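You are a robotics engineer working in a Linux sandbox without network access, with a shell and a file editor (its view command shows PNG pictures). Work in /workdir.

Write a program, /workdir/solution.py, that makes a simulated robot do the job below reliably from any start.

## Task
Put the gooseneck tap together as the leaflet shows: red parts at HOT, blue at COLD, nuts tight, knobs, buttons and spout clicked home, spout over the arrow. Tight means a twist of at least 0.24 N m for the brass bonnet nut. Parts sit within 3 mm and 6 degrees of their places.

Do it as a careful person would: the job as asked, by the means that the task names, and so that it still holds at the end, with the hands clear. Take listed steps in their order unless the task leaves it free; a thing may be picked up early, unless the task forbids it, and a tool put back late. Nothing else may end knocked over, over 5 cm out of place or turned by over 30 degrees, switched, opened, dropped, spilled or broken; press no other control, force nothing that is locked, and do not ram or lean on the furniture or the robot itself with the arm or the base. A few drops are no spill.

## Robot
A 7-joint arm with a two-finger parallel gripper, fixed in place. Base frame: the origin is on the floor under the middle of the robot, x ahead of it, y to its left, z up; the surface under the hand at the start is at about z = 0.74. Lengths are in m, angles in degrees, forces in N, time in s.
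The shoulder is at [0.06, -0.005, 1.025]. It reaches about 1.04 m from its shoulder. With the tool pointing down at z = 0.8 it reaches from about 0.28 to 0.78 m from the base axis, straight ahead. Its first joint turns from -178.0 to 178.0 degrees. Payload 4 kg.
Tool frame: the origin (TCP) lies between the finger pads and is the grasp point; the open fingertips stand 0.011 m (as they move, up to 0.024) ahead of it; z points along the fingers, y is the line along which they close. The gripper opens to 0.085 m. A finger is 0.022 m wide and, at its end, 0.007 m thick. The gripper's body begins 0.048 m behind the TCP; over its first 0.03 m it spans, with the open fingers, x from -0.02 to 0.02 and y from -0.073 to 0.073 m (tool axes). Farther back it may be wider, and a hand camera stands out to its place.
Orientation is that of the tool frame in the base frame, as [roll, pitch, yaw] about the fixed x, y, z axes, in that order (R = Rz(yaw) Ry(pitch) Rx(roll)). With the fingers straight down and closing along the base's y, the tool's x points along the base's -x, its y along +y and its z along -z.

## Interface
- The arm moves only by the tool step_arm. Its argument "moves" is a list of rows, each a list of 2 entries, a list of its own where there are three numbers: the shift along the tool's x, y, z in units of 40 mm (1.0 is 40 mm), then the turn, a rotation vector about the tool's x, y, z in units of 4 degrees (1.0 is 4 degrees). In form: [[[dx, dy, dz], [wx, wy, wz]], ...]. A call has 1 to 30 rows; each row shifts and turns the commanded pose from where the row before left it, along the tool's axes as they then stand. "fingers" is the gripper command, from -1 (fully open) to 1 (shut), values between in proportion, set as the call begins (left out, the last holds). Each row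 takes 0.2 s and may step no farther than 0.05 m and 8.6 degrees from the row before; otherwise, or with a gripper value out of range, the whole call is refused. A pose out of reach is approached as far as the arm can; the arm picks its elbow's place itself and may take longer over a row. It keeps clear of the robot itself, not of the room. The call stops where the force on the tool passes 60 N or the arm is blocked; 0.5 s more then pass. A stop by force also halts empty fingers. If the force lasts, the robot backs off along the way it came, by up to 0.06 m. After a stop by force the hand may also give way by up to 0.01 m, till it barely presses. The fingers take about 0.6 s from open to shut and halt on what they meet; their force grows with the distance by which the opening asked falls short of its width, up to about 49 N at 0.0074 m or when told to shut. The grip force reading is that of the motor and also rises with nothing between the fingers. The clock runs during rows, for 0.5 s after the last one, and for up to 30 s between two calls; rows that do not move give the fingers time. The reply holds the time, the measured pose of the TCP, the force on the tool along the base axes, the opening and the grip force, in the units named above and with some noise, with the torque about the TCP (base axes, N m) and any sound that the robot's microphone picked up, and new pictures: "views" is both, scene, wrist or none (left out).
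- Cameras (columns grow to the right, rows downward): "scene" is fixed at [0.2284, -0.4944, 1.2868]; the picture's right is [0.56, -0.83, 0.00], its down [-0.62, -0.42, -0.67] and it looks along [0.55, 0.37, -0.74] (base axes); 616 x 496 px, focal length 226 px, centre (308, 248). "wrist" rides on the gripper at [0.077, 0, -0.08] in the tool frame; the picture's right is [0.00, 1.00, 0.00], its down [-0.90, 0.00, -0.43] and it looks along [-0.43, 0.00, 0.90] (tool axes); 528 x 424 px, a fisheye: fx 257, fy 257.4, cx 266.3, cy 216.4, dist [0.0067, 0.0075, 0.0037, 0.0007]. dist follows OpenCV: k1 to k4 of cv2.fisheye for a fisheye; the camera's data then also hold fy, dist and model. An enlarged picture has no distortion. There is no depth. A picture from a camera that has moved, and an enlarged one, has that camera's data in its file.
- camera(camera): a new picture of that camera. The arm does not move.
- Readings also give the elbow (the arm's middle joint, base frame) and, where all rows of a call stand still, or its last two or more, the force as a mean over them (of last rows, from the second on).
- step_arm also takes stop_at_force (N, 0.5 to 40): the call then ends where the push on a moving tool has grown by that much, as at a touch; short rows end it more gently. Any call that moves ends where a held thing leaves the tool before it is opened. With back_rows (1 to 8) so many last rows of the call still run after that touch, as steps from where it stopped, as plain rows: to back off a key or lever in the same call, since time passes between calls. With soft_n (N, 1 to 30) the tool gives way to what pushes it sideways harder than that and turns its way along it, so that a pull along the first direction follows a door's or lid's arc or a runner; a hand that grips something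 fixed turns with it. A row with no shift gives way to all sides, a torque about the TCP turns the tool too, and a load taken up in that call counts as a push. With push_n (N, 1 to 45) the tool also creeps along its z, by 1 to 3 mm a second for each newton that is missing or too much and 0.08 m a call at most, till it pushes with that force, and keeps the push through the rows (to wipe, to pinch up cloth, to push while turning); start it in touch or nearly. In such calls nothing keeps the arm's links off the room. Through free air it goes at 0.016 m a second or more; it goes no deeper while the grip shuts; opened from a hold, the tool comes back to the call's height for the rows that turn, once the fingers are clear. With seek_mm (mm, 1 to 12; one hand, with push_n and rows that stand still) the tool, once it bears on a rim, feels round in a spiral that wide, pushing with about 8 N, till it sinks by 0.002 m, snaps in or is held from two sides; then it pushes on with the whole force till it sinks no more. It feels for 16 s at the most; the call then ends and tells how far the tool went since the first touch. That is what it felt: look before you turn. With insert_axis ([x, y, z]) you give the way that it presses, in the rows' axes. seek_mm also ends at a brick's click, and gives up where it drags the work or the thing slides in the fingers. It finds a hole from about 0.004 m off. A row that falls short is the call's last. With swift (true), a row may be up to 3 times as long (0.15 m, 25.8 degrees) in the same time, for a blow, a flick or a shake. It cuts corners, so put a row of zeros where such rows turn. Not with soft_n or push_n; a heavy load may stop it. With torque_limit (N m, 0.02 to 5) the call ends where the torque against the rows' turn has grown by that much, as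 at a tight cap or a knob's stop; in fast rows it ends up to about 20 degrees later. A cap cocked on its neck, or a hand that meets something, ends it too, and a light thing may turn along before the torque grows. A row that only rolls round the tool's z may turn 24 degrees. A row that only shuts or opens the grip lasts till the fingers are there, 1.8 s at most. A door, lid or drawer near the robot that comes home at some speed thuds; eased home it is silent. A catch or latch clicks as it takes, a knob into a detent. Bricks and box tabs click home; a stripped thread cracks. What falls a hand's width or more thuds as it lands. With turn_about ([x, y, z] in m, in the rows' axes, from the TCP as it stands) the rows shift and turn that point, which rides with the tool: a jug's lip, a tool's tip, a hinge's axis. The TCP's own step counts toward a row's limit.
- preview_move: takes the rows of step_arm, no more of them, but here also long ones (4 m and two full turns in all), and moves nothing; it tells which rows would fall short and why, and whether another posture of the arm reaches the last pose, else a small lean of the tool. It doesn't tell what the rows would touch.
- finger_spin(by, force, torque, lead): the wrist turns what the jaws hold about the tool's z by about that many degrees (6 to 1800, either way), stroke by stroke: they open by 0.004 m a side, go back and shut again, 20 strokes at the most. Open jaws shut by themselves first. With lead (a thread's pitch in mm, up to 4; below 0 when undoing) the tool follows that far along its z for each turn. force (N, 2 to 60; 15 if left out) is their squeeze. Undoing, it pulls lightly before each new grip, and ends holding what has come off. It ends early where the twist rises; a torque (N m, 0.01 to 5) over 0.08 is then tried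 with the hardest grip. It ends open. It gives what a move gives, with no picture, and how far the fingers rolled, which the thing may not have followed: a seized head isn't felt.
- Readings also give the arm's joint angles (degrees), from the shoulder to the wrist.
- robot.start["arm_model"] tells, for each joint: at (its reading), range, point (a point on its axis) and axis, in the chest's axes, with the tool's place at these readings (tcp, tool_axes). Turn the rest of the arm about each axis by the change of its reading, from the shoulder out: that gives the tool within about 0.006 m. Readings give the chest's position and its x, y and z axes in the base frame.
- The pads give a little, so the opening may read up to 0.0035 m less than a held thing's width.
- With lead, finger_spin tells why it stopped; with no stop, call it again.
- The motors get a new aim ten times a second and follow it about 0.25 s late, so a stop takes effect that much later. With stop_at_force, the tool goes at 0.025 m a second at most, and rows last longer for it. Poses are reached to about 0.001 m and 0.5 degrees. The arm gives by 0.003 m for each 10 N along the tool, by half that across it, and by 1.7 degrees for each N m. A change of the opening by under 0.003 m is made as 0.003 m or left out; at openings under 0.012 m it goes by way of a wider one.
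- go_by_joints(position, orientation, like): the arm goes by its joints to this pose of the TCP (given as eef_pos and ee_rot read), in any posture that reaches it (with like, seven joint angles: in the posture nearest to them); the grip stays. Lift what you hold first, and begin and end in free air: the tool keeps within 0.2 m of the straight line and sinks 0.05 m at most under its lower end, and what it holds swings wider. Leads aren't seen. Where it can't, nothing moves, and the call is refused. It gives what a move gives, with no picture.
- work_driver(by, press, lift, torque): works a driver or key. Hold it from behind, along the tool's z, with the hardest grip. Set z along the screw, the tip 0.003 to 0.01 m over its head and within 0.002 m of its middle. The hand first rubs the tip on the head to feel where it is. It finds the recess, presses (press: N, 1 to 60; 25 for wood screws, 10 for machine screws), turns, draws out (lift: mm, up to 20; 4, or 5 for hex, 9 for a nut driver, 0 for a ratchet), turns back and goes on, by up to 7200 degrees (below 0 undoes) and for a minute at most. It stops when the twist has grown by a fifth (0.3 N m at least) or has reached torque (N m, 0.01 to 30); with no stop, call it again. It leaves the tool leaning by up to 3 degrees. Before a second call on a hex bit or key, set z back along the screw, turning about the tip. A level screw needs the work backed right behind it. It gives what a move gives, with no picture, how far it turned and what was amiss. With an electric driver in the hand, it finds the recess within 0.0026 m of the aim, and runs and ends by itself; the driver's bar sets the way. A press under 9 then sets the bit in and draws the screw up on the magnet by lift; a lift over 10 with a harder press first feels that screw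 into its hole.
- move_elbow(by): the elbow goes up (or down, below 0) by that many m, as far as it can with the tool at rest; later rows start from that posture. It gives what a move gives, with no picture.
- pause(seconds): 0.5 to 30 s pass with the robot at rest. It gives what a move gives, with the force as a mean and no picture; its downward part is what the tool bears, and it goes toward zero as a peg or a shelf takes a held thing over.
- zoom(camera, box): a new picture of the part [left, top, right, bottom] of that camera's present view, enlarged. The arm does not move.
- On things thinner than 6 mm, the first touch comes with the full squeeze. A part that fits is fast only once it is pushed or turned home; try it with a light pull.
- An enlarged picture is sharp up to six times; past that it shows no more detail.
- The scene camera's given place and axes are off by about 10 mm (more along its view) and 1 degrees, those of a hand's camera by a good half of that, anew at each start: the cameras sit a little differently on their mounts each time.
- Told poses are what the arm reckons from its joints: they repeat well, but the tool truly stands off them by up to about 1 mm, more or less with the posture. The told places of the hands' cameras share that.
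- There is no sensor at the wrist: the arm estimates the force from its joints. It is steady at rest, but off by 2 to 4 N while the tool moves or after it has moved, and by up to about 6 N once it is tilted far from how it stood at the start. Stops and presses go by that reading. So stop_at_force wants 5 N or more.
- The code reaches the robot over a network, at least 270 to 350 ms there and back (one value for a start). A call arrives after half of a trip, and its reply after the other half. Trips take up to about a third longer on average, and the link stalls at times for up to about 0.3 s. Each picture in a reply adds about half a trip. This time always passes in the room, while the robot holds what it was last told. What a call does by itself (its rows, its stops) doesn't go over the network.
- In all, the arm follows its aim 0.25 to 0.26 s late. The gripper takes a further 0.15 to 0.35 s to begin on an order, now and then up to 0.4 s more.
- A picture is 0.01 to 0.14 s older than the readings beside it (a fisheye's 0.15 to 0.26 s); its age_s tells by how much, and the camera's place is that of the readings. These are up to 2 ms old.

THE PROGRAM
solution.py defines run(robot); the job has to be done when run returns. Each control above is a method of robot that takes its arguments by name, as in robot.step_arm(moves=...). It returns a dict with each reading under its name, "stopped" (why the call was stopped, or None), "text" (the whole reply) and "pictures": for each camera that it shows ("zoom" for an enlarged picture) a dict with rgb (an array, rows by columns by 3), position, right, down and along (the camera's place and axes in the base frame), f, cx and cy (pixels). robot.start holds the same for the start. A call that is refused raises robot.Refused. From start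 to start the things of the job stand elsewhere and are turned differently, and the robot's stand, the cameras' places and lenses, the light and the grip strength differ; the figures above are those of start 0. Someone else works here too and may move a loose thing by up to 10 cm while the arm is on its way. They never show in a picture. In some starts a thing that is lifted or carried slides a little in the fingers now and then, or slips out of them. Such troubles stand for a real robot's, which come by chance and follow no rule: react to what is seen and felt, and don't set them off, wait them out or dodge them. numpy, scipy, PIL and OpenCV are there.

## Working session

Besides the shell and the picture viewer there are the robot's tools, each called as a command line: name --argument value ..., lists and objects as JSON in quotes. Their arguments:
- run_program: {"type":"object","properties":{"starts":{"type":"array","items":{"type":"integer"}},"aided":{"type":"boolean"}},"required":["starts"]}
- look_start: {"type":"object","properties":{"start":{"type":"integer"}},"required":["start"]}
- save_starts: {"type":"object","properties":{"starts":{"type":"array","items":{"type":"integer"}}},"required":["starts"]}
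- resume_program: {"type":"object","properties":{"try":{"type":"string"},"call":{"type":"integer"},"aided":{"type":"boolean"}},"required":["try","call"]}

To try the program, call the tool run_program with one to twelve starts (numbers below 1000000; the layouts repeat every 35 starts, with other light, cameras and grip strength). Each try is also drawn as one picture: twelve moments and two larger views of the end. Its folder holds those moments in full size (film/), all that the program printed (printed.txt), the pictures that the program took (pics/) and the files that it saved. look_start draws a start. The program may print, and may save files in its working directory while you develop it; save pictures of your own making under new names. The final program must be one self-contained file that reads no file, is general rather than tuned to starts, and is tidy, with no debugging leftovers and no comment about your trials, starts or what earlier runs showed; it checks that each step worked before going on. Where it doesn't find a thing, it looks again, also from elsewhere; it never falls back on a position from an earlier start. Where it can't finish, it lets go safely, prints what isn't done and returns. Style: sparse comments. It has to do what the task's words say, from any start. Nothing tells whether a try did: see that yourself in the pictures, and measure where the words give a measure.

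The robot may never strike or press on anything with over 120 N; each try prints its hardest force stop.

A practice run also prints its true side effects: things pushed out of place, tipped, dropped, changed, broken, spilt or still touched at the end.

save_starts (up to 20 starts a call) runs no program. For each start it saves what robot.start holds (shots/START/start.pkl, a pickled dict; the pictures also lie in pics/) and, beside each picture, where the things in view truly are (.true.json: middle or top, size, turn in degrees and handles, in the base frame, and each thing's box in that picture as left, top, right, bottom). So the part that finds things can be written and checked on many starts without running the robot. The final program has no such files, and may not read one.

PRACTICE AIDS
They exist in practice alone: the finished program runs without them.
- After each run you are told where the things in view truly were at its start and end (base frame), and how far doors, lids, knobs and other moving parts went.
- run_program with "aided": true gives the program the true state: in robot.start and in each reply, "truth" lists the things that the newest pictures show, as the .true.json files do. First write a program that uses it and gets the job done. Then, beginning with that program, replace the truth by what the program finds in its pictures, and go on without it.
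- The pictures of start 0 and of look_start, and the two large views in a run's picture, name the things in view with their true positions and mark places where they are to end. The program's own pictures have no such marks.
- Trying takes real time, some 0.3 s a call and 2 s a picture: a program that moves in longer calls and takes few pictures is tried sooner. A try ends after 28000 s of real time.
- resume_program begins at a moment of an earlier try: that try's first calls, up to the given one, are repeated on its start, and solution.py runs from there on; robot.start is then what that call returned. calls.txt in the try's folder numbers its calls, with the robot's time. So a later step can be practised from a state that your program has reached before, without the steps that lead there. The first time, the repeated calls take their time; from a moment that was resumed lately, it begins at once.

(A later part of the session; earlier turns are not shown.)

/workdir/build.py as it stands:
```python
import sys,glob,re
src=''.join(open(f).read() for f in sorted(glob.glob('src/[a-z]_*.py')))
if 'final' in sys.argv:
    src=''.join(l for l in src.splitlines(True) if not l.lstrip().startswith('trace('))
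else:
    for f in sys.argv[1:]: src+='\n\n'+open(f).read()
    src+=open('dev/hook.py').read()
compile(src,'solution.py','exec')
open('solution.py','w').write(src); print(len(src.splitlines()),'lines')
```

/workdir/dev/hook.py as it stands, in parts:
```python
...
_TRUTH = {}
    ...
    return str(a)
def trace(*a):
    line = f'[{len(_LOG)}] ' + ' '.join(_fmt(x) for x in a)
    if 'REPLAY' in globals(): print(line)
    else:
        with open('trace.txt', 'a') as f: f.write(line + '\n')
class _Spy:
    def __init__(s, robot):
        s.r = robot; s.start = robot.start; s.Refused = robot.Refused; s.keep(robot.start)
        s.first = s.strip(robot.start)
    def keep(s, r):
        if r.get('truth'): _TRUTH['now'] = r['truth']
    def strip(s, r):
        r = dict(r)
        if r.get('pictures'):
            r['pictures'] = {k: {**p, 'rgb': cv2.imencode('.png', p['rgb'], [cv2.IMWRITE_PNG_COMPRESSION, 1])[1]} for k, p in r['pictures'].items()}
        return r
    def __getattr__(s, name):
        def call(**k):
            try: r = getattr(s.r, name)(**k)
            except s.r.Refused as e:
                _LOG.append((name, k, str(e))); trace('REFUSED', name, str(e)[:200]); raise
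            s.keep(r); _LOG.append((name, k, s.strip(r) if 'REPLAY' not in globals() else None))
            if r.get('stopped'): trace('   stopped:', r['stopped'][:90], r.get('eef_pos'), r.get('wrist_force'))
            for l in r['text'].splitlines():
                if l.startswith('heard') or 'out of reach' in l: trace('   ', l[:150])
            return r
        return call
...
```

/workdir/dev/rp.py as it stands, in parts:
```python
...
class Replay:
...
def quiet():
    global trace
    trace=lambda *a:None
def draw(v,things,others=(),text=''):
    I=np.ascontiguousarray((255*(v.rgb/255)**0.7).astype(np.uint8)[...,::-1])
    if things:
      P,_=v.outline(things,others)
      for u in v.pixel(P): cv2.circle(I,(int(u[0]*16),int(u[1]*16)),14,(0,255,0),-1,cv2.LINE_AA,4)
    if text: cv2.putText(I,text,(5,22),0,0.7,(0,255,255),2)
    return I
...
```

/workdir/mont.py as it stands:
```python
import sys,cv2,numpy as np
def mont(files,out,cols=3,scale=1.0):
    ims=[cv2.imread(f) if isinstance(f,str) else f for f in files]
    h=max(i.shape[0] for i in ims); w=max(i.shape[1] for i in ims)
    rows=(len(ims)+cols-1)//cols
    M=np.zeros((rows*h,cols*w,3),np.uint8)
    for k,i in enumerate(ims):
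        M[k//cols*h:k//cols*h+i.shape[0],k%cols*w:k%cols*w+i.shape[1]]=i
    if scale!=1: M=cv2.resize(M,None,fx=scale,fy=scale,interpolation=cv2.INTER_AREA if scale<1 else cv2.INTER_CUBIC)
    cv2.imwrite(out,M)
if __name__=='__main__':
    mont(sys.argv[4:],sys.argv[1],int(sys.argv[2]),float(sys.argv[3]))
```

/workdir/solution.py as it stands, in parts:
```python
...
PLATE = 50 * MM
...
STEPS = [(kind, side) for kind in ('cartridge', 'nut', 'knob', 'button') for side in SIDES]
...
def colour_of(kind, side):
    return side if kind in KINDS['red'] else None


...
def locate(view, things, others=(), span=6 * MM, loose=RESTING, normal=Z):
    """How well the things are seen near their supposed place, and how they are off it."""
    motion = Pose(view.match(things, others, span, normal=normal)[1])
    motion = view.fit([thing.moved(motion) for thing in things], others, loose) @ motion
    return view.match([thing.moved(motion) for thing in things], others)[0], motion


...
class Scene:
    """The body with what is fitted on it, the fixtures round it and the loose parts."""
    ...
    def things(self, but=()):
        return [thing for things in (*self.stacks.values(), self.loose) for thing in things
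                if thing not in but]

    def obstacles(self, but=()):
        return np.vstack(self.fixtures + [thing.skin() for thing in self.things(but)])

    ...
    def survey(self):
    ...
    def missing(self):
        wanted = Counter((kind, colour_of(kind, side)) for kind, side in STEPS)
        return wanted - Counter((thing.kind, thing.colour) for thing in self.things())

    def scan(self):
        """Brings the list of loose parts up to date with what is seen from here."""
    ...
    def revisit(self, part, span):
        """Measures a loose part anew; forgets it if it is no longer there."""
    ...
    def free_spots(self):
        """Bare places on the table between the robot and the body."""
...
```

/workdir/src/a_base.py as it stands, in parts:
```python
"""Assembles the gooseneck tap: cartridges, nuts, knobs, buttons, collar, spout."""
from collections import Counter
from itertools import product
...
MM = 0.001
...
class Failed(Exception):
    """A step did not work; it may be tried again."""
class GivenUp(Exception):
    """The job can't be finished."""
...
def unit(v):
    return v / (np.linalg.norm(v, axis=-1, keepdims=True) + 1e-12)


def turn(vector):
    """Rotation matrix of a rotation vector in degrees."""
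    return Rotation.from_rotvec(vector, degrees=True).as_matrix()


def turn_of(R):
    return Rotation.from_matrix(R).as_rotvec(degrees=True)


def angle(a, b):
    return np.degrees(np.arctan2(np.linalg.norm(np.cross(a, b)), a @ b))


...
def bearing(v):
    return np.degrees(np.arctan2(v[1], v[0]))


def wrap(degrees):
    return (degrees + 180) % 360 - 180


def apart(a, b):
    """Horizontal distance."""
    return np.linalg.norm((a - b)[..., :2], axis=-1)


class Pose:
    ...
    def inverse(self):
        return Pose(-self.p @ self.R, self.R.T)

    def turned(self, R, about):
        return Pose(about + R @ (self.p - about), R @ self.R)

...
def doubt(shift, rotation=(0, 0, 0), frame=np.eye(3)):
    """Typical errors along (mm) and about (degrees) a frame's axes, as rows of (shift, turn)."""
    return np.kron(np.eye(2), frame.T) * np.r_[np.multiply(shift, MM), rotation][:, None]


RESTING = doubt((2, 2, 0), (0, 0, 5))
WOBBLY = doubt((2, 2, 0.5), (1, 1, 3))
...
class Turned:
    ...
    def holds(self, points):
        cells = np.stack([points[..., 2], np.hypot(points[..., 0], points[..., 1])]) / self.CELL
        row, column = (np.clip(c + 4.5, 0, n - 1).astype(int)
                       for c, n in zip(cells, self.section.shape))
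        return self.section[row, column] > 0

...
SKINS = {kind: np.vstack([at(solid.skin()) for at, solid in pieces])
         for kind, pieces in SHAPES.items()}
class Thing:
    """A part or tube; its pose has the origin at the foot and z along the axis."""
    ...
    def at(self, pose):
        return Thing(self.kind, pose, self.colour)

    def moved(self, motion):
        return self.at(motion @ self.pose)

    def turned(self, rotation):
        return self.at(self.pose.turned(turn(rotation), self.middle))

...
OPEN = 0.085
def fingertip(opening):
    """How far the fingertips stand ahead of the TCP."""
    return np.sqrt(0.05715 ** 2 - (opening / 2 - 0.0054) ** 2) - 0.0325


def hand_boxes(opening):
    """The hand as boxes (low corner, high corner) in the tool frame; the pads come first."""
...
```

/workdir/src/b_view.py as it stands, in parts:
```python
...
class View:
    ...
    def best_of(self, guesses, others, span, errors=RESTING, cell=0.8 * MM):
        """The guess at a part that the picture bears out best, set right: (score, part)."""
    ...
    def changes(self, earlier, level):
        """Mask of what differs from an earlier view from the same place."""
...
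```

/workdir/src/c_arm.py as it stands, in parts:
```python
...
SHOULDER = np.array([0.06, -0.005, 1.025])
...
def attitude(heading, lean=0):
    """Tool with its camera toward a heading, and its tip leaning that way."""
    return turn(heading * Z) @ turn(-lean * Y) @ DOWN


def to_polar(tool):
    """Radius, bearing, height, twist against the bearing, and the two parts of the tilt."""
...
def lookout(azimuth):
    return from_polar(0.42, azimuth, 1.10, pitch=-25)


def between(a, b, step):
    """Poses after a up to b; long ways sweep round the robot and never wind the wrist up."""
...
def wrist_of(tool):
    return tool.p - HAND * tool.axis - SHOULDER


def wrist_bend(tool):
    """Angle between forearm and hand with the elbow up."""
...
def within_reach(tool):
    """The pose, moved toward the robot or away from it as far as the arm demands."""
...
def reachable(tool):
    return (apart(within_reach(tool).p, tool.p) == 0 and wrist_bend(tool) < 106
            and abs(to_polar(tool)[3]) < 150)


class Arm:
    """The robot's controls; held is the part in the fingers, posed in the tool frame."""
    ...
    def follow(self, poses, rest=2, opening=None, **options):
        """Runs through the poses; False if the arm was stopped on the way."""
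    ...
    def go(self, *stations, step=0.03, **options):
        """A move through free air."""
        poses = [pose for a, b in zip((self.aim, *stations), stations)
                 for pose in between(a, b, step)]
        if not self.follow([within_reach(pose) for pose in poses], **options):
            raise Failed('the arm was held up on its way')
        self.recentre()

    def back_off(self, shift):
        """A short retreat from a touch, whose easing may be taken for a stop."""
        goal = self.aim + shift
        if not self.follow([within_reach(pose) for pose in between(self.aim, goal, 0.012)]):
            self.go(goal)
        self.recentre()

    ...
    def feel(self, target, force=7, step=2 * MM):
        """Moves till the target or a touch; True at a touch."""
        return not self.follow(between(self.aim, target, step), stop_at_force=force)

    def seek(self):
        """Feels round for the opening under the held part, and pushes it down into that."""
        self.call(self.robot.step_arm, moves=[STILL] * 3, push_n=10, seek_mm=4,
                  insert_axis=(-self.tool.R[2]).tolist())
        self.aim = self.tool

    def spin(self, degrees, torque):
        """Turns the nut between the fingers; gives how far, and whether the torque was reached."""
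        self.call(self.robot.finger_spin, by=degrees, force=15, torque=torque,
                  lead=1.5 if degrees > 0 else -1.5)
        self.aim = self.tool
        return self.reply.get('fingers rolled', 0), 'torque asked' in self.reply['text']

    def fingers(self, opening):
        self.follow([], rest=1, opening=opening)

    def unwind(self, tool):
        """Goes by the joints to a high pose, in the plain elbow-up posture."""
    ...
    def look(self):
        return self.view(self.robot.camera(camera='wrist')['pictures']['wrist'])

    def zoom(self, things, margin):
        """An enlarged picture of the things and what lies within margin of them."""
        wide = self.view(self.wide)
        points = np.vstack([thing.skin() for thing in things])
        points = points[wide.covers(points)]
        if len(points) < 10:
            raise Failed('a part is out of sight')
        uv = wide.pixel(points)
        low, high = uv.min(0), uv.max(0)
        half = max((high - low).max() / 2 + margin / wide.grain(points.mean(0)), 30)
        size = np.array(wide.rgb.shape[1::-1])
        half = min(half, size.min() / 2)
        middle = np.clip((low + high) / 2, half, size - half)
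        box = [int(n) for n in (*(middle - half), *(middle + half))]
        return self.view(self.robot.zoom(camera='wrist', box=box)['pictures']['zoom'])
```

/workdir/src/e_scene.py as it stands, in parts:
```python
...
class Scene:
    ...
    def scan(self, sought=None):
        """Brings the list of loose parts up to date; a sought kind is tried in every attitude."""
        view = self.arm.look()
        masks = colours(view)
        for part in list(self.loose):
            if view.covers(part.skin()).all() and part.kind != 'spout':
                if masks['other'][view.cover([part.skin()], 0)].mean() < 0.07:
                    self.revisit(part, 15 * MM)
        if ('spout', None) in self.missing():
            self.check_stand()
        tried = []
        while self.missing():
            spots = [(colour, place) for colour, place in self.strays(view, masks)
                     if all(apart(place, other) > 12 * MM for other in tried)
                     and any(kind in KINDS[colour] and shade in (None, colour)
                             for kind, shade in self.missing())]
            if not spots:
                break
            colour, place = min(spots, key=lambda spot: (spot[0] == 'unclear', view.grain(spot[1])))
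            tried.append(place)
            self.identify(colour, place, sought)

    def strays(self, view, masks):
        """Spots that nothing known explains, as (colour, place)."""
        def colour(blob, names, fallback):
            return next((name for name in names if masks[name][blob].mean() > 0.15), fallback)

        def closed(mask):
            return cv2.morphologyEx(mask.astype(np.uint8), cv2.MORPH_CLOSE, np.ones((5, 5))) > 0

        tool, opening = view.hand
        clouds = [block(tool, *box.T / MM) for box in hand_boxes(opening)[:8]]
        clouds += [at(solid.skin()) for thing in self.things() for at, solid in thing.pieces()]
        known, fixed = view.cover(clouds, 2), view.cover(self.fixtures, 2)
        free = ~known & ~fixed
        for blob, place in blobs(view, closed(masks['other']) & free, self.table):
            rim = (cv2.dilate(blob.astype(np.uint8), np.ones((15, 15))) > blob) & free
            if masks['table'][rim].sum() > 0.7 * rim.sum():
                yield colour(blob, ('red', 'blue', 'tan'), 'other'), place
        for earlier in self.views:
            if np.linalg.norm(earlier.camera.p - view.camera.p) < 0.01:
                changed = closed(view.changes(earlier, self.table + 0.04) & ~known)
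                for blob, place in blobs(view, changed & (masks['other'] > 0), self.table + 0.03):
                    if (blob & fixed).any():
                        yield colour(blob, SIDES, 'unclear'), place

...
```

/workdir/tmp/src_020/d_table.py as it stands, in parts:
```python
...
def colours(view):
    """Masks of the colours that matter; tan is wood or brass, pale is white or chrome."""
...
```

```bash
cd /workdir && python3 - <<'EOF'
s=open('src/c_arm.py').read()
s=s.replace("""            raise Failed('a part is out of sight')
""","""            return self.look()
""").replace("push_n=10","push_n=8")
open('src/c_arm.py','w').write(s)
s=open('dev/hook.py').read()
s=s.replace("class _Spy:","""def _truth(part):
    c = [t for t in _TRUTH.get('now', []) if part.kind in t['name'] and (part.colour or '') in t['name'] and 'centre' in t and not (part.kind == 'spout' and 'collar' in t['name'])]
    if not c: return ''
    sk = SKINS[part.kind]; m = part.pose((sk.min(0) + sk.max(0)) / 2)
    t = min(c, key=lambda t: np.linalg.norm(t['centre'] - m))
    yaw = f" yaw {wrap(bearing(part.pose.R[:, 0]) + 90 - t['yaw']):.0f}" if part.kind == 'spout' else ''
    return f"| err {((m - t['centre']) / MM).round(0)} tilt {angle(part.pose.axis, Z):.0f}/{t.get('tilt')}" + yaw
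class _Spy:""")
open('dev/hook.py','w').write(s)
EOF
cat > src/f_plan.py <<'EOF'


# ---------------------------------------------------------------- keeping clear

BLOCKED = 50
CORNERS = np.indices((2, 2, 2)).reshape(3, -1).T


class Room:
    """The space that the things on the table leave for the hand and what it holds."""

    def __init__(self, points, table, held=None):
        self.points, self.table = points, table
        self.load = held and held.skin()[::3]
        self.tree = held and cKDTree(points)

    def gaps(self, tool, opening):
        """How near each box of the hand, and the load, come to anything."""
        boxes, local = hand_boxes(opening), tool.local(self.points)
        local = local[(abs(local - (0.02, 0, -0.15)) < (0.115, 0.12, 0.21)).all(1)]
        beyond = np.maximum(boxes[:, :1] - local, local - boxes[:, 1:]).clip(0)
        gaps = np.sqrt((beyond ** 2).sum(-1).min(1, initial=1))
        heights = tool(boxes[:, CORNERS, range(3)])[..., 2].min(1) - self.table
        gaps[4:] = np.minimum(gaps, heights)[4:]
        if not self.tree:
            return gaps
        load = tool(self.load)
        nearest = self.tree.query(load, distance_upper_bound=0.05)[0].min()
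        return np.r_[gaps, min(nearest, load[:, 2].min() - self.table)]

    def crowding(self, tools, opening):
        gaps = np.min([self.gaps(within_reach(tool), opening) for tool in tools], axis=0)
        return (np.sum((1 - gaps / 0.03).clip(0) ** 2) + 5 * (1 - gaps.min() / 0.008).clip(0)
                + BLOCKED * (gaps.min() < 1.5 * MM))

    def way_out(self, tool, opening):
        """Back along the fingers or straight up, whichever leaves more room."""
        return Z if self.tree else min((-tool.axis, Z), key=lambda way: sum(
            self.crowding([tool + way * d], opening) for d in np.arange(0.02, 0.17, 0.025)))


def strain(tool):
    """Upright, untwisted poses with elbow and wrist well bent are the cheapest."""
    return (angle(tool.axis, -Z) / 12 + (to_polar(tool)[3] / 120) ** 2
            + max(0, 1 - wrist_bend(tool) / 15)
            + max(0, np.linalg.norm(wrist_of(tool)) - 0.705) / 0.008)


# ---------------------------------------------------------------- grasps

# In mm: the width between the pads, the stretch of the axis where the part is that wide,
# and how far over its foot the pads have to stay for it to be fitted.
GRIPS = dict(cartridge=(9, 28, 50, 27), nut=(36, 1, 13, 3), knob=(46, 8, 25, 8),
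             button=(24, 7, 13, 7), collar=(50, 2, 8, 3), spout=(19, 81, 101, 50))
LYING = dict(cartridge=82, nut=90, knob=90, button=90, collar=104, spout=93)
LEANS = range(-35, 61, 5)
SLACK = 20 * MM

# With a tilt, the part is first set down on the table with its axis at that tilt.
Grasp = namedtuple('Grasp', 'width opening tilt')


def width_of(part):
    return GRIPS[part.kind][0] * MM


def bite(part, R, floors, fitting):
    """Lays the pads well on the part, over floors given as (up, height over its lowest point).

    Gives the tool pose and a cost that grows as the pads cover less of the part.
    """
    width, low, high, floor = np.multiply(GRIPS[part.kind], MM)
    tip, skin = fingertip(width), part.skin()
    waist = part.pose(Z * np.linspace(low, high, 8)[:, None])
    x, z = np.mgrid[-12:12.1:1, -8:36:0.5].reshape(2, -1) * MM
    places = waist.mean(0) - np.outer(x, R[:, 0]) - np.outer(z, R[:, 2])
    ends = np.array([(a, b * (width / 2 + 0.018), tip) for a in (-0.011, 0.011) for b in (-1, 1)])
    floors = [(up, (skin @ up).min() + height) for up, height in floors]
    if fitting or part.kind == 'cartridge':
        floors.append((part.pose.axis, part.pose.p @ part.pose.axis + floor))
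    clear = np.all([places @ up + (ends @ R.T @ up).min() >= level for up, level in floors], 0)
    across, _, deep = ((waist - waist.mean(0)) @ R).T
    inside = np.minimum(0.011 - abs(across + x[:, None]), tip - deep - z[:, None])
    worth = (inside / 0.004).clip(0, 1).mean(1) * clear - 2 * np.hypot(3 * x, z)
    best = worth.argmax()
    return Pose(places[best], R), 12 * max(0, 0.45 - worth[best]) + BLOCKED * (worth[best] < 0.1)


def fitting_grasps(part):
    """Grasps with which the part can be taken straight to its place."""
    if part.kind == 'spout':
        ways = [(attitude(side * off, -lean), abs(lean - 47) / 6 + 5 * (off < 55))
                for side in (-1, 1) for off in range(0, 111, 10) for lean in (40, 47, 54)]
    else:
        ways = [(attitude(heading, lean), abs(lean) / 30 + (lean < 0))
                for heading in range(0, 360, 10) for lean in LEANS if lean <= 45]
    for R, extra in ways:
        R = part.pose.R @ R
        if R[2, 2] < -0.47 and abs(R[2, 1]) < 0.3:
            tool, cost = bite(part, R, [(Z, 2.5 * MM)], True)
            yield tool, cost + extra, width_of(part), None


def turning_grasps(part):
    """Grasps across its axis with which a part can be set down in a better way."""
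    axis, flat = part.pose.axis, LYING[part.kind]
    headings = range(0, 360, 15) if abs(axis[2]) > 0.97 else bearing(axis) + np.array([0, 180])
    for heading, lean in product(headings, LEANS):
        R = attitude(heading, lean)
        for tilt in (flat, -flat) if part.kind == 'spout' else (0, flat, -flat):
            wanted = lean_for(R.T @ axis, tilt)
            later = np.clip(wanted, LEANS[0], LEANS[-1])
            if abs(wanted - later) < 12 and not (part.upright and tilt):
                floors = [(Z, 2 * MM), (R @ attitude(0, later)[2], -MM if tilt else 2 * MM)]
                tool, cost = bite(part, R, floors, False)
                cost += abs(wanted - later) / 3 + abs(later) / 12 + (18 if tilt else 5)
                yield tool, cost, width_of(part), tilt


def endwise_grasps(part):
    """Grasps by the flat ends, to take a part away from something that it lies against."""
    axis, lowest = part.pose.axis, part.skin()[:, 2].min()
    if part.kind != 'spout' and abs(axis[2]) < 0.5:
        for side, lean in product((-90, 90), range(-30, 31, 10)):
            R = attitude(bearing(axis) + side, lean)
            tool = Pose(part.middle - R[:, 2] * (fingertip(part.height) - 6 * MM), R)
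            tips = tool([(x, 0, fingertip(part.height)) for x in (-0.011, 0.011)])
            yield tool + Z * max(0, lowest + 2 * MM - tips[:, 2].min()), 32, part.height, 90


def grasps(part):
    for tool, cost, width, tilt in (*fitting_grasps(part), *turning_grasps(part),
                                    *endwise_grasps(part)):
        yield tool, cost, Grasp(width, width + SLACK, tilt)
        yield tool, cost + 3, Grasp(width, width + SLACK / 2, tilt)


def lean_for(axis, tilt):
    """The lean of the tool that gives this tilt to an axis fixed in the tool frame."""
    return wrap(np.degrees(np.arctan2(axis[0], -axis[2])) - tilt) if abs(axis[1]) < 0.7 else 0
EOF
cat > src/g_job.py <<'EOF'


# ---------------------------------------------------------------- the job

# Height of each part's foot over the plate, in mm: when set on, and when home.
HEIGHTS = dict(cartridge=(2, 2), nut=(18, 12), knob=(30.5, 29.3), button=(55.5, 55), collar=(0, 0),
               spout=(4, 3))
NUT_TORQUE = 0.42
ATTEMPTS = 20


class Job:
    def __init__(self, robot):
        self.arm = Arm(robot)
        self.scene = Scene(self.arm)
        self.spurned, self.lost_at = [], None
        self.clicks_before = self.wound = 0

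    def room(self, but=(), held=None, also=np.zeros((0, 3))):
        points = np.vstack([self.scene.obstacles(but), also])
        return Room(points, self.scene.table, held or self.arm.held)

    def cheapest(self, options, crowding):
        """The best of some (tool pose, cost, note); poses like one that failed cost more."""
        def aversion(tool):
            return 8 * sum(np.linalg.norm(tool.p - other.p) < 0.08
                           and np.linalg.norm(turn_of(tool.R @ other.R.T)) < 25
                           for other in self.spurned)

        best = None, BLOCKED, None
        rated = [(tool, cost + strain(tool) + aversion(tool), note)
                 for tool, cost, note in options if cost < BLOCKED and reachable(tool)]
        for tool, cost, note in sorted(rated, key=lambda option: option[1]):
            if cost < best[1]:
                best = min(best, (tool, cost + crowding(tool, note), note),
                           key=lambda option: option[1])
        return best

    def travel(self, goal, opening=None):
        """Goes to the goal by the lowest way that is free."""
        arm, start, room = self.arm, self.arm.aim, self.room()
        width = max(arm.opening, opening or 0)
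        ways = [(start, room.way_out(start, arm.opening)), (goal, room.way_out(goal, width))]
        lowest = 0.03 if apart(start.p, goal.p) < 0.05 else 0.08
        if self.scene.missing() and not arm.held:
            lowest = 0.24 if ('spout', None) in self.scene.missing() else 0.11
        lowest = max(self.scene.table + lowest, min(start.p[2], goal.p[2], 1.1))
        margin = 35 * MM if arm.held and arm.held.kind == 'spout' else 15 * MM
        for level in np.arange(lowest, 1.13, 0.02):
            up, over = (tool + way * max(level - tool.p[2], 0) / way[2] for tool, way in ways)
            if all(room.gaps(within_reach(tool), width).min() > margin
                   for tool in between(up, over, 0.02)):
                break
        try:
            if up.p[2] > start.p[2]:
                arm.go(up, rest=0)
            arm.go(over, goal, opening=opening)
        except Dropped:
            raise
        except Failed:
            self.spurned.append(goal)
            raise

    def straighten_arm(self):
        """Brings the arm back to its plain posture if it has got into an awkward one."""
        arm = self.arm
        _, _, elbow, _, forearm, wrist, roll = arm.reply['joint angles']
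        odd = wrist < 10 or abs(forearm) > 80 or abs(elbow) > 60 or abs(roll) > 150
        if arm.stuck or odd and not arm.held:
            trace('unwinding', arm.reply['joint angles'])
            way = self.room().way_out(arm.aim, arm.opening)
            clear = arm.aim + way * 0.08
            arm.follow([within_reach(pose) for pose in (
                *between(arm.aim, clear, 0.03),
                *between(clear, clear + Z * max(1.05 - clear.p[2], 0), 0.03))])
            arm.unwind(lookout(bearing(arm.tool.p - SHOULDER)))

    def overlook(self, point, distance):
        """A tool pose with the camera over a point."""
        room, ahead = self.room(), bearing(point - SHOULDER)
        attitudes = [turn(turn(ahead * Z) @ Y * -lean) @ attitude(ahead + twist)
                     for twist in range(-90, 91, 15) for lean in range(0, 41, 10)]
        tool, _, _ = self.cheapest([(Pose(point - R @ [0.02, 0, distance], R), 0, None)
                                    for R in attitudes], lambda tool, _: room.crowding([tool], OPEN))
        return tool or lookout(ahead)

    def search_poses(self):
        scene = self.scene
        if self.lost_at is not None:
            point, self.lost_at = np.r_[self.lost_at[:2], scene.table], None
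            yield self.overlook(point, 0.3 if ('spout', None) in scene.missing() else 0.2)
        yield from (view.hand[0] for view in scene.views)
        for x, y in ((0, 0), (-0.1, 0.2), (-0.1, -0.2), (0.15, 0.25), (0.15, -0.25)):
            yield self.overlook(scene.body([x, y, -PLATE]), 0.25)
        yield from (lookout(bearing(scene.body.p - SHOULDER) + offset) for offset in (50, -50))

    def find(self, kind, colour):
        """The loose parts of that kind; if one is missing, the table is searched."""
        scene = self.scene
        poses = self.search_poses()
        while True:
            parts = [part for part in scene.loose if (part.kind, part.colour) == (kind, colour)]
            tool = next(poses, None) if self.lost_at is not None or not parts else None
            if not tool:
                break
            self.travel(tool, OPEN)
            scene.scan(kind)
        if not parts:
            raise GivenUp(f'no {Thing(kind, Pose(), colour)} was found')
        return parts

    def seat(self, kind, side, home=False):
        """The pose of a part on the body."""
        return self.scene.stacks[side][0].pose + Z * HEIGHTS[kind][home] * MM

    def plan_fit(self, held, side, but=()):
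        """The best way to put a held part on its stack: (tool pose, cost, (part pose, hover))."""
        stack, seat = self.scene.stacks[side], self.seat(held.kind, side)
        lift = Z * (max(thing.top[2] for thing in stack) + 8 * MM - seat.p[2])
        room, opening = self.room([*stack, *but], held), width_of(held) + 14 * MM
        options = []
        for yaw in range(-180, 180, 10):
            pose = seat @ Pose(R=turn(yaw * Z))
            tool = pose @ held.pose.inverse() + lift
            if held.kind == 'spout':
                cost, aside = abs(yaw) / 40 + BLOCKED * (abs(yaw) > 100), Z * 0.022
            else:
                cost, aside = 0, unit(tool.R[:, 0] * (1, 1, 0)) * -0.045
            options.append((tool, cost, (pose, tool + aside)))
        return self.cheapest(options, lambda tool, note: room.crowding(
            [tool + (Z * 0.008 - lift), note[1], (tool + -lift) @ Pose(Z * -0.04)], opening))

    def plan_grasp(self, part, side):
        """The best way to take a part up: (tool pose, cost, grasp)."""
        arch = part.pose(SKINS[part.kind][SKINS[part.kind][:, 0] > 0.03])
        room, fits = self.room([part], also=arch), {}

        def crowding(tool, grasp):
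            approach = [tool @ Pose(Z * -back) for back in (0, 0.025, 0.05, 0.08)]
            cost = room.crowding(approach, grasp.opening)
            if cost > BLOCKED or grasp.tilt is not None:
                return cost
            held = part.moved(tool.inverse())
            key = tuple(held.pose.R[:, 0 if part.kind == 'spout' else 2].round(2))
            if key not in fits:
                fits[key] = self.plan_fit(held, side, [part])[1]
            return cost + fits[key] * (0.5 if fits[key] < BLOCKED else 1)

        return self.cheapest(grasps(part), crowding)

    def pick(self, kind, side):
        """Takes a part up; gives the tilt at which it has to be set down first, if any."""
        arm, scene = self.arm, self.scene
        plans = [(*self.plan_grasp(part, side), part)
                 for part in self.find(kind, colour_of(kind, side))]
        tool, cost, grasp, part = min(plans, key=lambda plan: plan[1])
        if not tool:
            scene.loose.remove(part)
            self.lost_at, self.spurned = part.middle, []
            raise Failed(f'there is no room to take the {part}')
        trace('pick', part, part.middle, angle(part.pose.axis, Z), 'cost', cost, to_polar(tool)[3:].round(0), grasp.opening / MM, grasp.tilt)
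        planned, grip = part.at(part.pose), part.pose.inverse() @ tool

        def look_again(span):
            if part in scene.loose:
                scene.revisit(part, span)
            if part not in scene.loose:
                self.lost_at = None if (kind, part.colour) not in scene.missing() else planned.middle
            if (part not in scene.loose or np.linalg.norm(part.middle - planned.middle) > 12 * MM
                    or angle(part.pose.axis, planned.pose.axis) > 12):
                raise Failed(f'the {part} is not as it was')

        self.travel(tool @ Pose(Z * -0.06), grasp.opening)
        scene.scan()
        look_again(15 * MM)
        try:
            arm.go(part.pose @ grip @ Pose(Z * -0.05), rest=0)
            if arm.feel(part.pose @ grip, 9, 5 * MM):
                raise Failed('the fingers met something')
            look_again(5 * MM)
            if np.linalg.norm((part.pose @ grip).p - arm.tool.p) > MM:
                arm.go(part.pose @ grip)
            arm.fingers(0)
            trace('gripped', arm.opening / MM, arm.reply['joint angles'])
            if abs(arm.opening - grasp.width + MM) > 3 * MM:
                raise Failed(f'the fingers did not close on the {part}')
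        except Failed:
            self.spurned.append(tool)
            arm.fingers(grasp.opening)
            arm.back_off(arm.aim.axis * -0.06)
            raise
        scene.loose.remove(part)
        arm.held = part.moved(arm.tool.inverse())
        arm.held.doubt = part.doubt
        arm.go(arm.aim + Z * (0.07 if kind == 'spout' else 0.04), step=0.012, rest=0)
        return grasp.tilt

    def measure_held(self, others=()):
        """Finds how the part sits in the fingers now, for it may have slid down or swung."""
        arm = self.arm
        tool, part = arm.tool, arm.held.moved(arm.tool)
        view = arm.zoom([part, *others], 25 * MM if part.kind == 'spout' else 10 * MM)
        across = tool.R[:, 1]
        level = unit(np.cross(across, Z))
        vague = 1 if arm.held.doubt is RESTING and part.kind != 'spout' else 3
        errors = doubt((0.7 * vague, 0.7, 3), (0.3 * vague, 3, 0.3 * vague),
                       np.column_stack([level, across, np.cross(level, across)]))
        errors[3:, :3] = np.cross(np.radians(errors[3:, 3:]), part.middle - tool.p)
        score, seen = view.best_of([part], others, 4 * MM, errors)
        if score < 0.6:
            guesses = [part.at((part.pose + Z * -slide).turned(turn(across * swung), tool.p))
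                       for swung in range(-35, 36, 5) for slide in (0, 0.008, 0.016, 0.024)]
            rival, slid = view.best_of(guesses, others, 6 * MM, errors)
            trace('   wide', score, rival)
            score, seen = (rival, slid) if rival > score + 0.04 else (score, seen)
        trace('held', part, score, tool.R.T @ (seen.middle - part.middle) / MM, tool.R.T @ turn_of(seen.pose.R @ part.pose.R.T), _truth(seen))
        if score > 0.4:
            arm.held = seen.moved(tool.inverse())
        return view

    def let_go(self):
        arm = self.arm
        arm.held = None
        arm.fingers(arm.opening + 14 * MM)
        arm.back_off(arm.aim.axis * -0.06)

    def set_down(self, tilt):
        """Puts the held part on a free spot of the table, if possible at that tilt."""
        arm, scene, room = self.arm, self.scene, self.room()
        flat = LYING[arm.held.kind]
        if arm.held.kind == 'spout':
            tilt = min((flat, -flat), key=lambda tilt: abs(lean_for(arm.held.pose.axis, tilt) - 12))

        def placed(spot, heading, tilt):
            lean = 0 if tilt is None else lean_for(arm.held.pose.axis, tilt)
            R = attitude(heading, np.clip(lean, LEANS[0] - 3, LEANS[-1] + 3))
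            skin = arm.held.skin() @ R.T
            return Pose(spot - np.r_[skin.mean(0)[:2], skin[:, 2].min()], R)

        options = []
        for (spot, gap), heading, way in product(scene.free_spots(), range(0, 360, 20), (tilt, None)):
            tool = placed(spot, heading, way)
            outward = tool.R @ arm.held.pose.axis @ unit((spot - SHOULDER) * (1, 1, 0))
            cost = 8 * max(0, 1 - gap / 0.13) + 15 * max(0, outward + 0.1) * bool(tilt)
            cost += 3 * apart(spot, arm.tool.p) + 25 * (way is None)
            options.append((tool, cost, (spot, heading, way)))
        tool, cost, note = self.cheapest(options, lambda tool, _: room.crowding(
            [tool + Z * 0.008, tool @ Pose(Z * -0.06)], arm.opening + 14 * MM))
        if not tool:
            raise GivenUp('there is no free spot on the table')
        trace('set down', arm.held, note, 'cost', cost, to_polar(tool)[3:].round(0))
        self.travel(tool + Z * 0.03)
        self.measure_held()
        tool = placed(*note)
        arm.go(tool + Z * 0.015)
        arm.feel(tool + Z * -2 * MM)
        self.lost_at = arm.tool(arm.held.skin()).mean(0)
        self.let_go()

    def insert(self, side):
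        """Lowers the held part onto its place and lets go of it."""
        arm, stack = self.arm, self.scene.stacks[side]
        if arm.held.kind == 'spout':
            self.measure_held()
        above, cost, note = self.plan_fit(arm.held, side)
        if not above:
            raise Failed(f'there is no room to fit the {arm.held}')
        seat, hover = note
        trace('insert', arm.held, 'cost', cost, to_polar(above)[3:].round(0), 'yaw', wrap(bearing(seat.R[:, 0]) - bearing(self.scene.body.R[:, 0])))
        lift = Z * (above(arm.held.pose.p)[2] - seat.p[2])
        self.travel(hover)
        view, part = self.measure_held(stack), arm.held
        score, motion = view.locate(stack, [part.moved(arm.tool)], 3 * MM, doubt((2, 2, 0)))
        trace('target', score, (motion(seat.p) - seat.p) / MM, arm.reply['joint angles'])
        tool = (motion @ seat if score > 0.35 else seat) @ part.pose.inverse()
        trace('', *_inject(self, tool))
        if np.linalg.norm(turn_of(tool.R @ above.R.T)) > 8:
            raise Failed(f'the {part} has swung in the fingers')
        arm.go(tool + lift, step=0.015)
        self.clicks_before, self.wound = arm.clicks, 0
        with suppress(Dropped):
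            arm.feel(tool + Z * -4 * MM)
            trace('inserted', (arm.tool.p - tool.p) / MM)
            if arm.tool.p[2] - tool.p[2] > 2 * MM:
                arm.seek()
                trace('sought', (arm.tool.p - tool.p) / MM, arm.reply['text'].splitlines()[-1], arm.reply['wrist_force'])
            if arm.tool.p[2] - tool.p[2] > 3 * MM:
                arm.back_off(Z * (tool.p[2] - arm.aim.p[2]) + lift)
                raise Failed(f'the {part} did not go in')
        stack.append(part.at(seat))
        self.let_go()

    def sight(self, side):
        """Whether the top part of a stack is seen on it; the spout's turn is brought up to date."""
        *below, part = self.scene.stacks[side]
        spout = part.kind == 'spout'
        guesses = [part.turned(yaw * Z) for yaw in (range(-24, 25, 4) if spout else [0])]
        view = self.arm.zoom([part], 12 * MM)
        score, seen = view.best_of(guesses, below, 4 * MM, WOBBLY if spout else RESTING)
        off = np.linalg.norm(seen.middle - part.middle)
        trace('sight', part, score, (seen.middle - part.middle) / MM, turn_of(seen.pose.R @ self.scene.body.R.T).round(1), _truth(seen))
        if score < (0.4 if spout else 0.52) or off > (8 if spout else 3.5) * MM:
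            return False
        part.pose = Pose(part.pose.p, turn(bearing(seen.pose.R[:, 0]) * Z))
        return True

    def confirm(self, side):
        stack = self.scene.stacks[side]
        if not self.sight(side):
            self.travel(self.overlook(stack[-1].top, 0.05 + stack[-1].height), OPEN)
            if not self.sight(side):
                self.lost_at = stack[-1].middle
                raise Failed(f'the {stack.pop()} is not in its place')

    def over(self, side, point, reach, opening, headings=range(0, 360, 10)):
        """The best tool pose that points down at a point of a stack from that far."""
        room = self.room(self.scene.stacks[side])
        attitudes = [(attitude(heading, lean), lean) for heading in headings for lean in (0, 4)]
        tool, _, _ = self.cheapest(
            [(Pose(point - R[:, 2] * reach, R), lean, None) for R, lean in attitudes],
            lambda tool, _: room.crowding([tool, tool + Z * 0.04], opening))
        if not tool:
            raise Failed('there is no room over the body')
        return tool

    def tighten(self, side):
        arm, nut = self.arm, self.scene.stacks[side][-1]
        opening, tight = width_of(nut) + SLACK, False
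        tool = self.over(side, nut.pose.p, 3 * MM + fingertip(width_of(nut)), opening)
        self.travel(tool + Z * 0.03, opening)
        if arm.feel(tool, 9, 5 * MM):
            arm.back_off(Z * 0.04)
            raise Failed('the fingers met something')
        for _ in range(4):
            if not tight:
                degrees, tight = arm.spin(1800, NUT_TORQUE)
                self.wound += degrees
                trace('spin', (arm.tool.p - tool.p) / MM, degrees)
        bound = tight and self.wound < 900
        if bound:
            self.wound = max(0, self.wound - abs(arm.spin(-720, 2 * NUT_TORQUE)[0]))
            arm.fingers(opening)
        arm.back_off(Z * 0.06)
        if bound or not tight:
            raise Failed('the nut binds on its thread' if bound else 'the nut does not get tight')
        nut.pose = self.seat('nut', side, home=True)

    @property
    def clicked(self):
        return self.arm.clicks > self.clicks_before

    def press(self, tool):
        """Pushes down from a touch near that pose, harder and harder, till it clicks."""
        arm = self.arm
        idle = np.array(arm.reply['wrist_force'])
        arm.feel(tool + Z * -4 * MM)
        top = arm.aim.p[2]
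        while not self.clicked and top - arm.aim.p[2] < 0.05:
            force = arm.reply['wrist_force'] - idle
            step = np.r_[force[:2] * 0.1, -4 if force[2] < 40 else -2] * MM
            if force[2] > 52 or not arm.follow(between(arm.aim, arm.aim + step, 2.5 * MM)):
                break
        trace('pressed', self.clicked, (arm.tool.p - tool.p) / MM, 'deep', (top - arm.aim.p[2]) / MM, np.array(arm.reply['wrist_force']) - idle)
        arm.follow(between(arm.aim, Pose(arm.tool.p, tool.R) + Z * MM, 6 * MM), rest=1)

    def click_in(self, side):
        arm, part = self.arm, self.scene.stacks[side][-1]
        if not self.clicked:
            opening = 22 * MM if part.kind == 'knob' else 0
            tool = self.over(side, part.top, fingertip(opening), opening)
            self.travel(tool + Z * 0.03, opening)
            arm.go(tool + Z * 5 * MM)
            self.press(tool)
            arm.back_off(Z * 0.04)
        if not self.clicked:
            raise Failed(f'the {part} did not click home')
        part.pose = self.seat(part.kind, side, home=True)

    def click_spout(self):
        """Takes the spout by the top of its riser, turns it over the arrow and presses it home."""
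        arm, spout, opening = self.arm, self.scene.stacks[None][-1], 45 * MM

        def skew():
            return wrap(bearing(self.scene.body.R[:, 0]) - bearing(spout.pose.R[:, 0]))

        def grip():
            return self.over(None, spout.pose(Z * 0.132), 0, opening, [bearing(-spout.pose.R[:, 0])])

        self.straighten_arm()
        self.travel(grip() + Z * 0.075, opening)
        self.sight(None)
        if self.clicked and abs(skew()) < 2:
            return
        tool = grip()
        try:
            arm.go(tool + Z * 0.07, rest=0)
            if arm.feel(tool, 9, 5 * MM):
                raise Failed('the fingers met something')
            arm.fingers(0)
            if self.clicked:
                arm.follow(between(arm.aim, tool + Z * 0.02, 2 * MM))
                arm.feel(tool)
                self.clicks_before = arm.clicks
            for _ in range(4):
                if not self.sight(None) or abs(skew()) < 0.7:
                    break
                motion = Pose().turned(turn(skew() * Z), spout.pose.p)
                tool, spout.pose = motion @ tool, motion @ spout.pose
                arm.go(tool)
            if abs(skew()) < 2:
                self.press(tool)
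        finally:
            arm.fingers(opening)
            arm.back_off(Z * 0.075)
        self.confirm(None)
        if not self.clicked or abs(skew()) > 2.5:
            raise Failed('the spout is not home over the arrow')

    def fit(self, kind, side):
        """Does one step of the leaflet, and tries again whatever part of it fails."""
        arm, stack = self.arm, self.scene.stacks[side]
        self.spurned, tilt, misses = [], None, 0
        for _ in range(ATTEMPTS):
            try:
                self.straighten_arm()
                if stack[-1].kind == kind and misses >= 3 and not self.clicked:
                    self.scene.loose.append(stack.pop())
                if stack[-1].kind != kind:
                    if not arm.held:
                        tilt, misses = 0, 0
                        tilt = self.pick(kind, side)
                    if tilt is not None or misses >= 3:
                        self.set_down(tilt or 0)
                        continue
                    self.insert(side)
                    misses = 0
                self.confirm(side)
                if kind == 'nut':
                    self.tighten(side)
                elif kind == 'spout':
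                    self.click_spout()
                elif kind in ('knob', 'button'):
                    self.click_in(side)
                return
            except Failed as problem:
                print(f'{kind}: {problem}')
                trace('PROBLEM', problem)
                misses += 1
                if isinstance(problem, Dropped):
                    self.lost_at = arm.tool.p
        raise GivenUp(f'the {kind} could not be fitted')

    def leave(self):
        """Puts down whatever is still held, and takes the hand away."""
        self.spurned = []
        for _ in range(3):
            with suppress(Failed, GivenUp):
                self.straighten_arm()
                if self.arm.held:
                    self.set_down(0)
                return self.travel(lookout(bearing(self.arm.tool.p - SHOULDER)), OPEN)


def run(robot):
    job, steps = Job(robot), list(STEPS)
    try:
        job.scene.survey()
        while steps:
            job.fit(*steps[0])
            steps.pop(0)
        print('The tap is assembled.')
    except GivenUp as reason:
        left = ', '.join(kind + {'red': ' at HOT', 'blue': ' at COLD', None: ''}[side]
                         for kind, side in steps)
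        print(f'Stopped: {reason}. Not done: {left}.')
    if job.scene.fixtures:
        job.leave()
EOF
sed -i 's/^from collections import Counter$/from collections import Counter, namedtuple\nfrom contextlib import suppress/' src/a_base.py
sed -i '/^OPEN = 0.085$/d' src/c_arm.py
cat >> dev/hook.py <<'EOF'
if '_inject' not in globals():
    def _inject(job, tool): return ()
EOF
python3 - <<'EOF'
s=open('/workdir/dev/hook.py').read()
s=s.replace("def trace(*a):\n","def trace(*a):\n    if a == ('',): return\n")
open('/workdir/dev/hook.py','w').write(s)
EOF
cat > dev/x_offset.py <<'EOF'
_rng = np.random.default_rng(int(abs(np.random.default_rng().random()) * 1e6))
_done = set()
def _inject(job, tool):
    key = (str(job.arm.held), len(job.scene.things()) - len(job.scene.loose))
    if key in _done: return ()
    _done.add(key)
    a = _rng.uniform(0, 360); d = turn(a * Z) @ X * _rng.uniform(2, 3.2) * MM
    tool.p += d
    return ('INJECT', d / MM)
EOF
python3 build.py dev/x_offset.py; python3 -m pyflakes solution.py 2>&1 | head
```

```text
1713 lines
python3.13: No module named pyflakes
```

```bash
cd /workdir && sed -i 's/spout=(4, 3))/spout=(4, 4))/' src/g_job.py && python3 build.py dev/x_offset.py && cat > dev/t9.py <<'EOF'
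exec(open('dev/rp.py').read())
t=time.time()
try: run(Replay('020_start3'))
except End as e: print('end',e)
print(time.time()-t)
EOF
python3 dev/t9.py 2>&1 | cut -c1-170 | grep -v "^.* identify" | head -40
```

```text
1713 lines
[18] calibrated [ 0.0123 -2.3986  2.315  -0.1913 -0.2641 -0.389 ] [0.6105 0.1503 0.7902] -179.8 res [0.1 0.1 0.1 0.3 0.1 0.1 0.2 0.3 0.1 0.2 0.3 0.3 0.1 0.2 0.3]
[21] spout 0.677 [ 0.7214 -0.15    0.7423] -179.4 0.973
[22]   listed blue button 0.932 [0.4383 0.1993 0.7475] 0 | err [ 1. -1.  1.] tilt 0/0
[23]   listed red cartridge 0.834 [0.7145 0.2007 0.7663] 0 | err [ 2. -0.  0.] tilt 0/0
[24]   listed nut 0.92 [0.5556 0.352  0.7485] 0 | err [1. 0. 1.] tilt 0/0
[25]   listed red button 0.919 [0.4779 0.4038 0.7475] 0 | err [ 1. -1.  1.] tilt 0/0
[26]   listed collar 0.727 [0.7628 0.0383 0.756 ] 0 | err [ 2. -1.  0.] tilt 0/0
[27]   listed blue cartridge 0.839 [0.798  0.1627 0.7663] 0 | err [ 2. -0.  0.] tilt 0/0
[28]   listed nut 0.903 [0.5335 0.4444 0.7485] 0 | err [1. 0. 1.] tilt 0/0
[29]   listed knob 0.81 [ 0.6356 -0.3048  0.7555] 0 | err [ 3. -1.  1.] tilt 0/0
end 29 zoom
19.089167594909668
```

```bash
cd /workdir && cat > dev/t9.py <<'EOF'
exec(open('dev/rp.py').read())
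quiet()
ims=[]
for d in ('020_start3','020_start1','020_start5','020_start19'):
    job=Job(Replay(d,21))
    _scan=Scene.scan
    def scan(s,sought=None):
        v=s.arm.look(); e=s.views[0]
        m=v.changes(e,s.table+0.04); I=draw(v,[]); I[m]=(255,0,255); ims.append(I); print(d,np.linalg.norm(v.camera.p-e.camera.p),m.mean(),[(c,p.round(2)) for c,p in s.strays(v,colours(v)) if c=='unclear'])
        raise End
    Scene.scan=scan
    try: job.scene.survey()
    except End: pass
mont(ims,'tmp/m.png',2,1)
EOF
python3 dev/t9.py 2>&1 | cut -c1-170
```

```text
020_start3 0.0037321168756101275 0.027931139222412808 [('unclear', array([0.6 , 0.29, 0.79])), ('unclear', array([ 0.71, -0.1 ,  0.79])), ('unclear', array([0.58, 0.19, 0
020_start1 0.008418811295353651 0.03979059462550029 [('unclear', array([ 0.94, -0.24,  0.78])), ('unclear', array([ 0.69, -0.4 ,  0.78])), ('unclear', array([ 0.59, -0.01
020_start5 0.005302596969723436 0.026975235849056603 [('unclear', array([ 0.92, -0.39,  0.78])), ('unclear', array([ 0.69, -0.43,  0.78])), ('unclear', array([ 0.59, -0.2
020_start19 0.017741948445721804 0.07000875500285877 []
```

View /workdir/tmp/m.png

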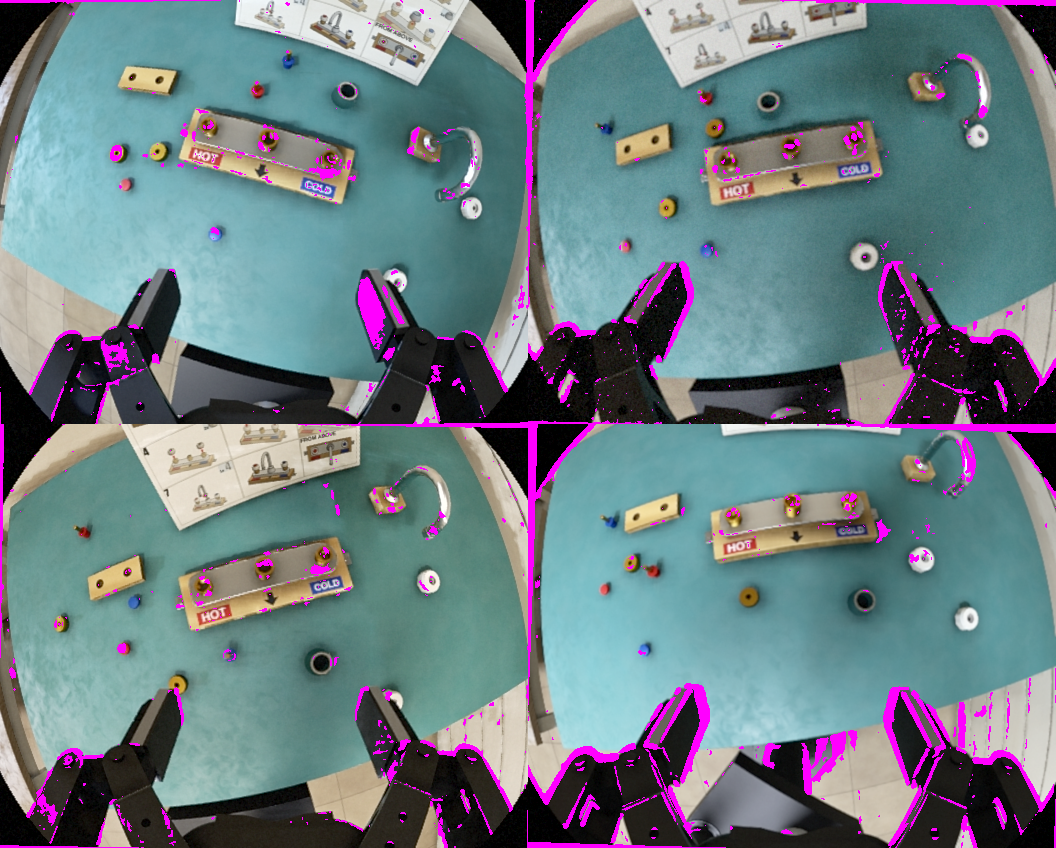

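```bash
cd /workdir && python3 - <<'EOF'
s=open('src/e_scene.py').read()
s=s.replace("self.strays(view, masks)\n","self.strays(view, masks, sought)\n").replace("def strays(self, view, masks):\n        \"\"\"Spots that nothing known explains, as (colour, place).\"\"\"","def strays(self, view, masks, on_fixtures):\n        \"\"\"Spots that nothing known explains, as (colour, place).\"\"\"").replace("for earlier in self.views:\n","for earlier in self.views if on_fixtures else ():\n")
open('src/e_scene.py','w').write(s)
EOF
python3 build.py dev/x_offset.py
```

```text
1713 lines
```

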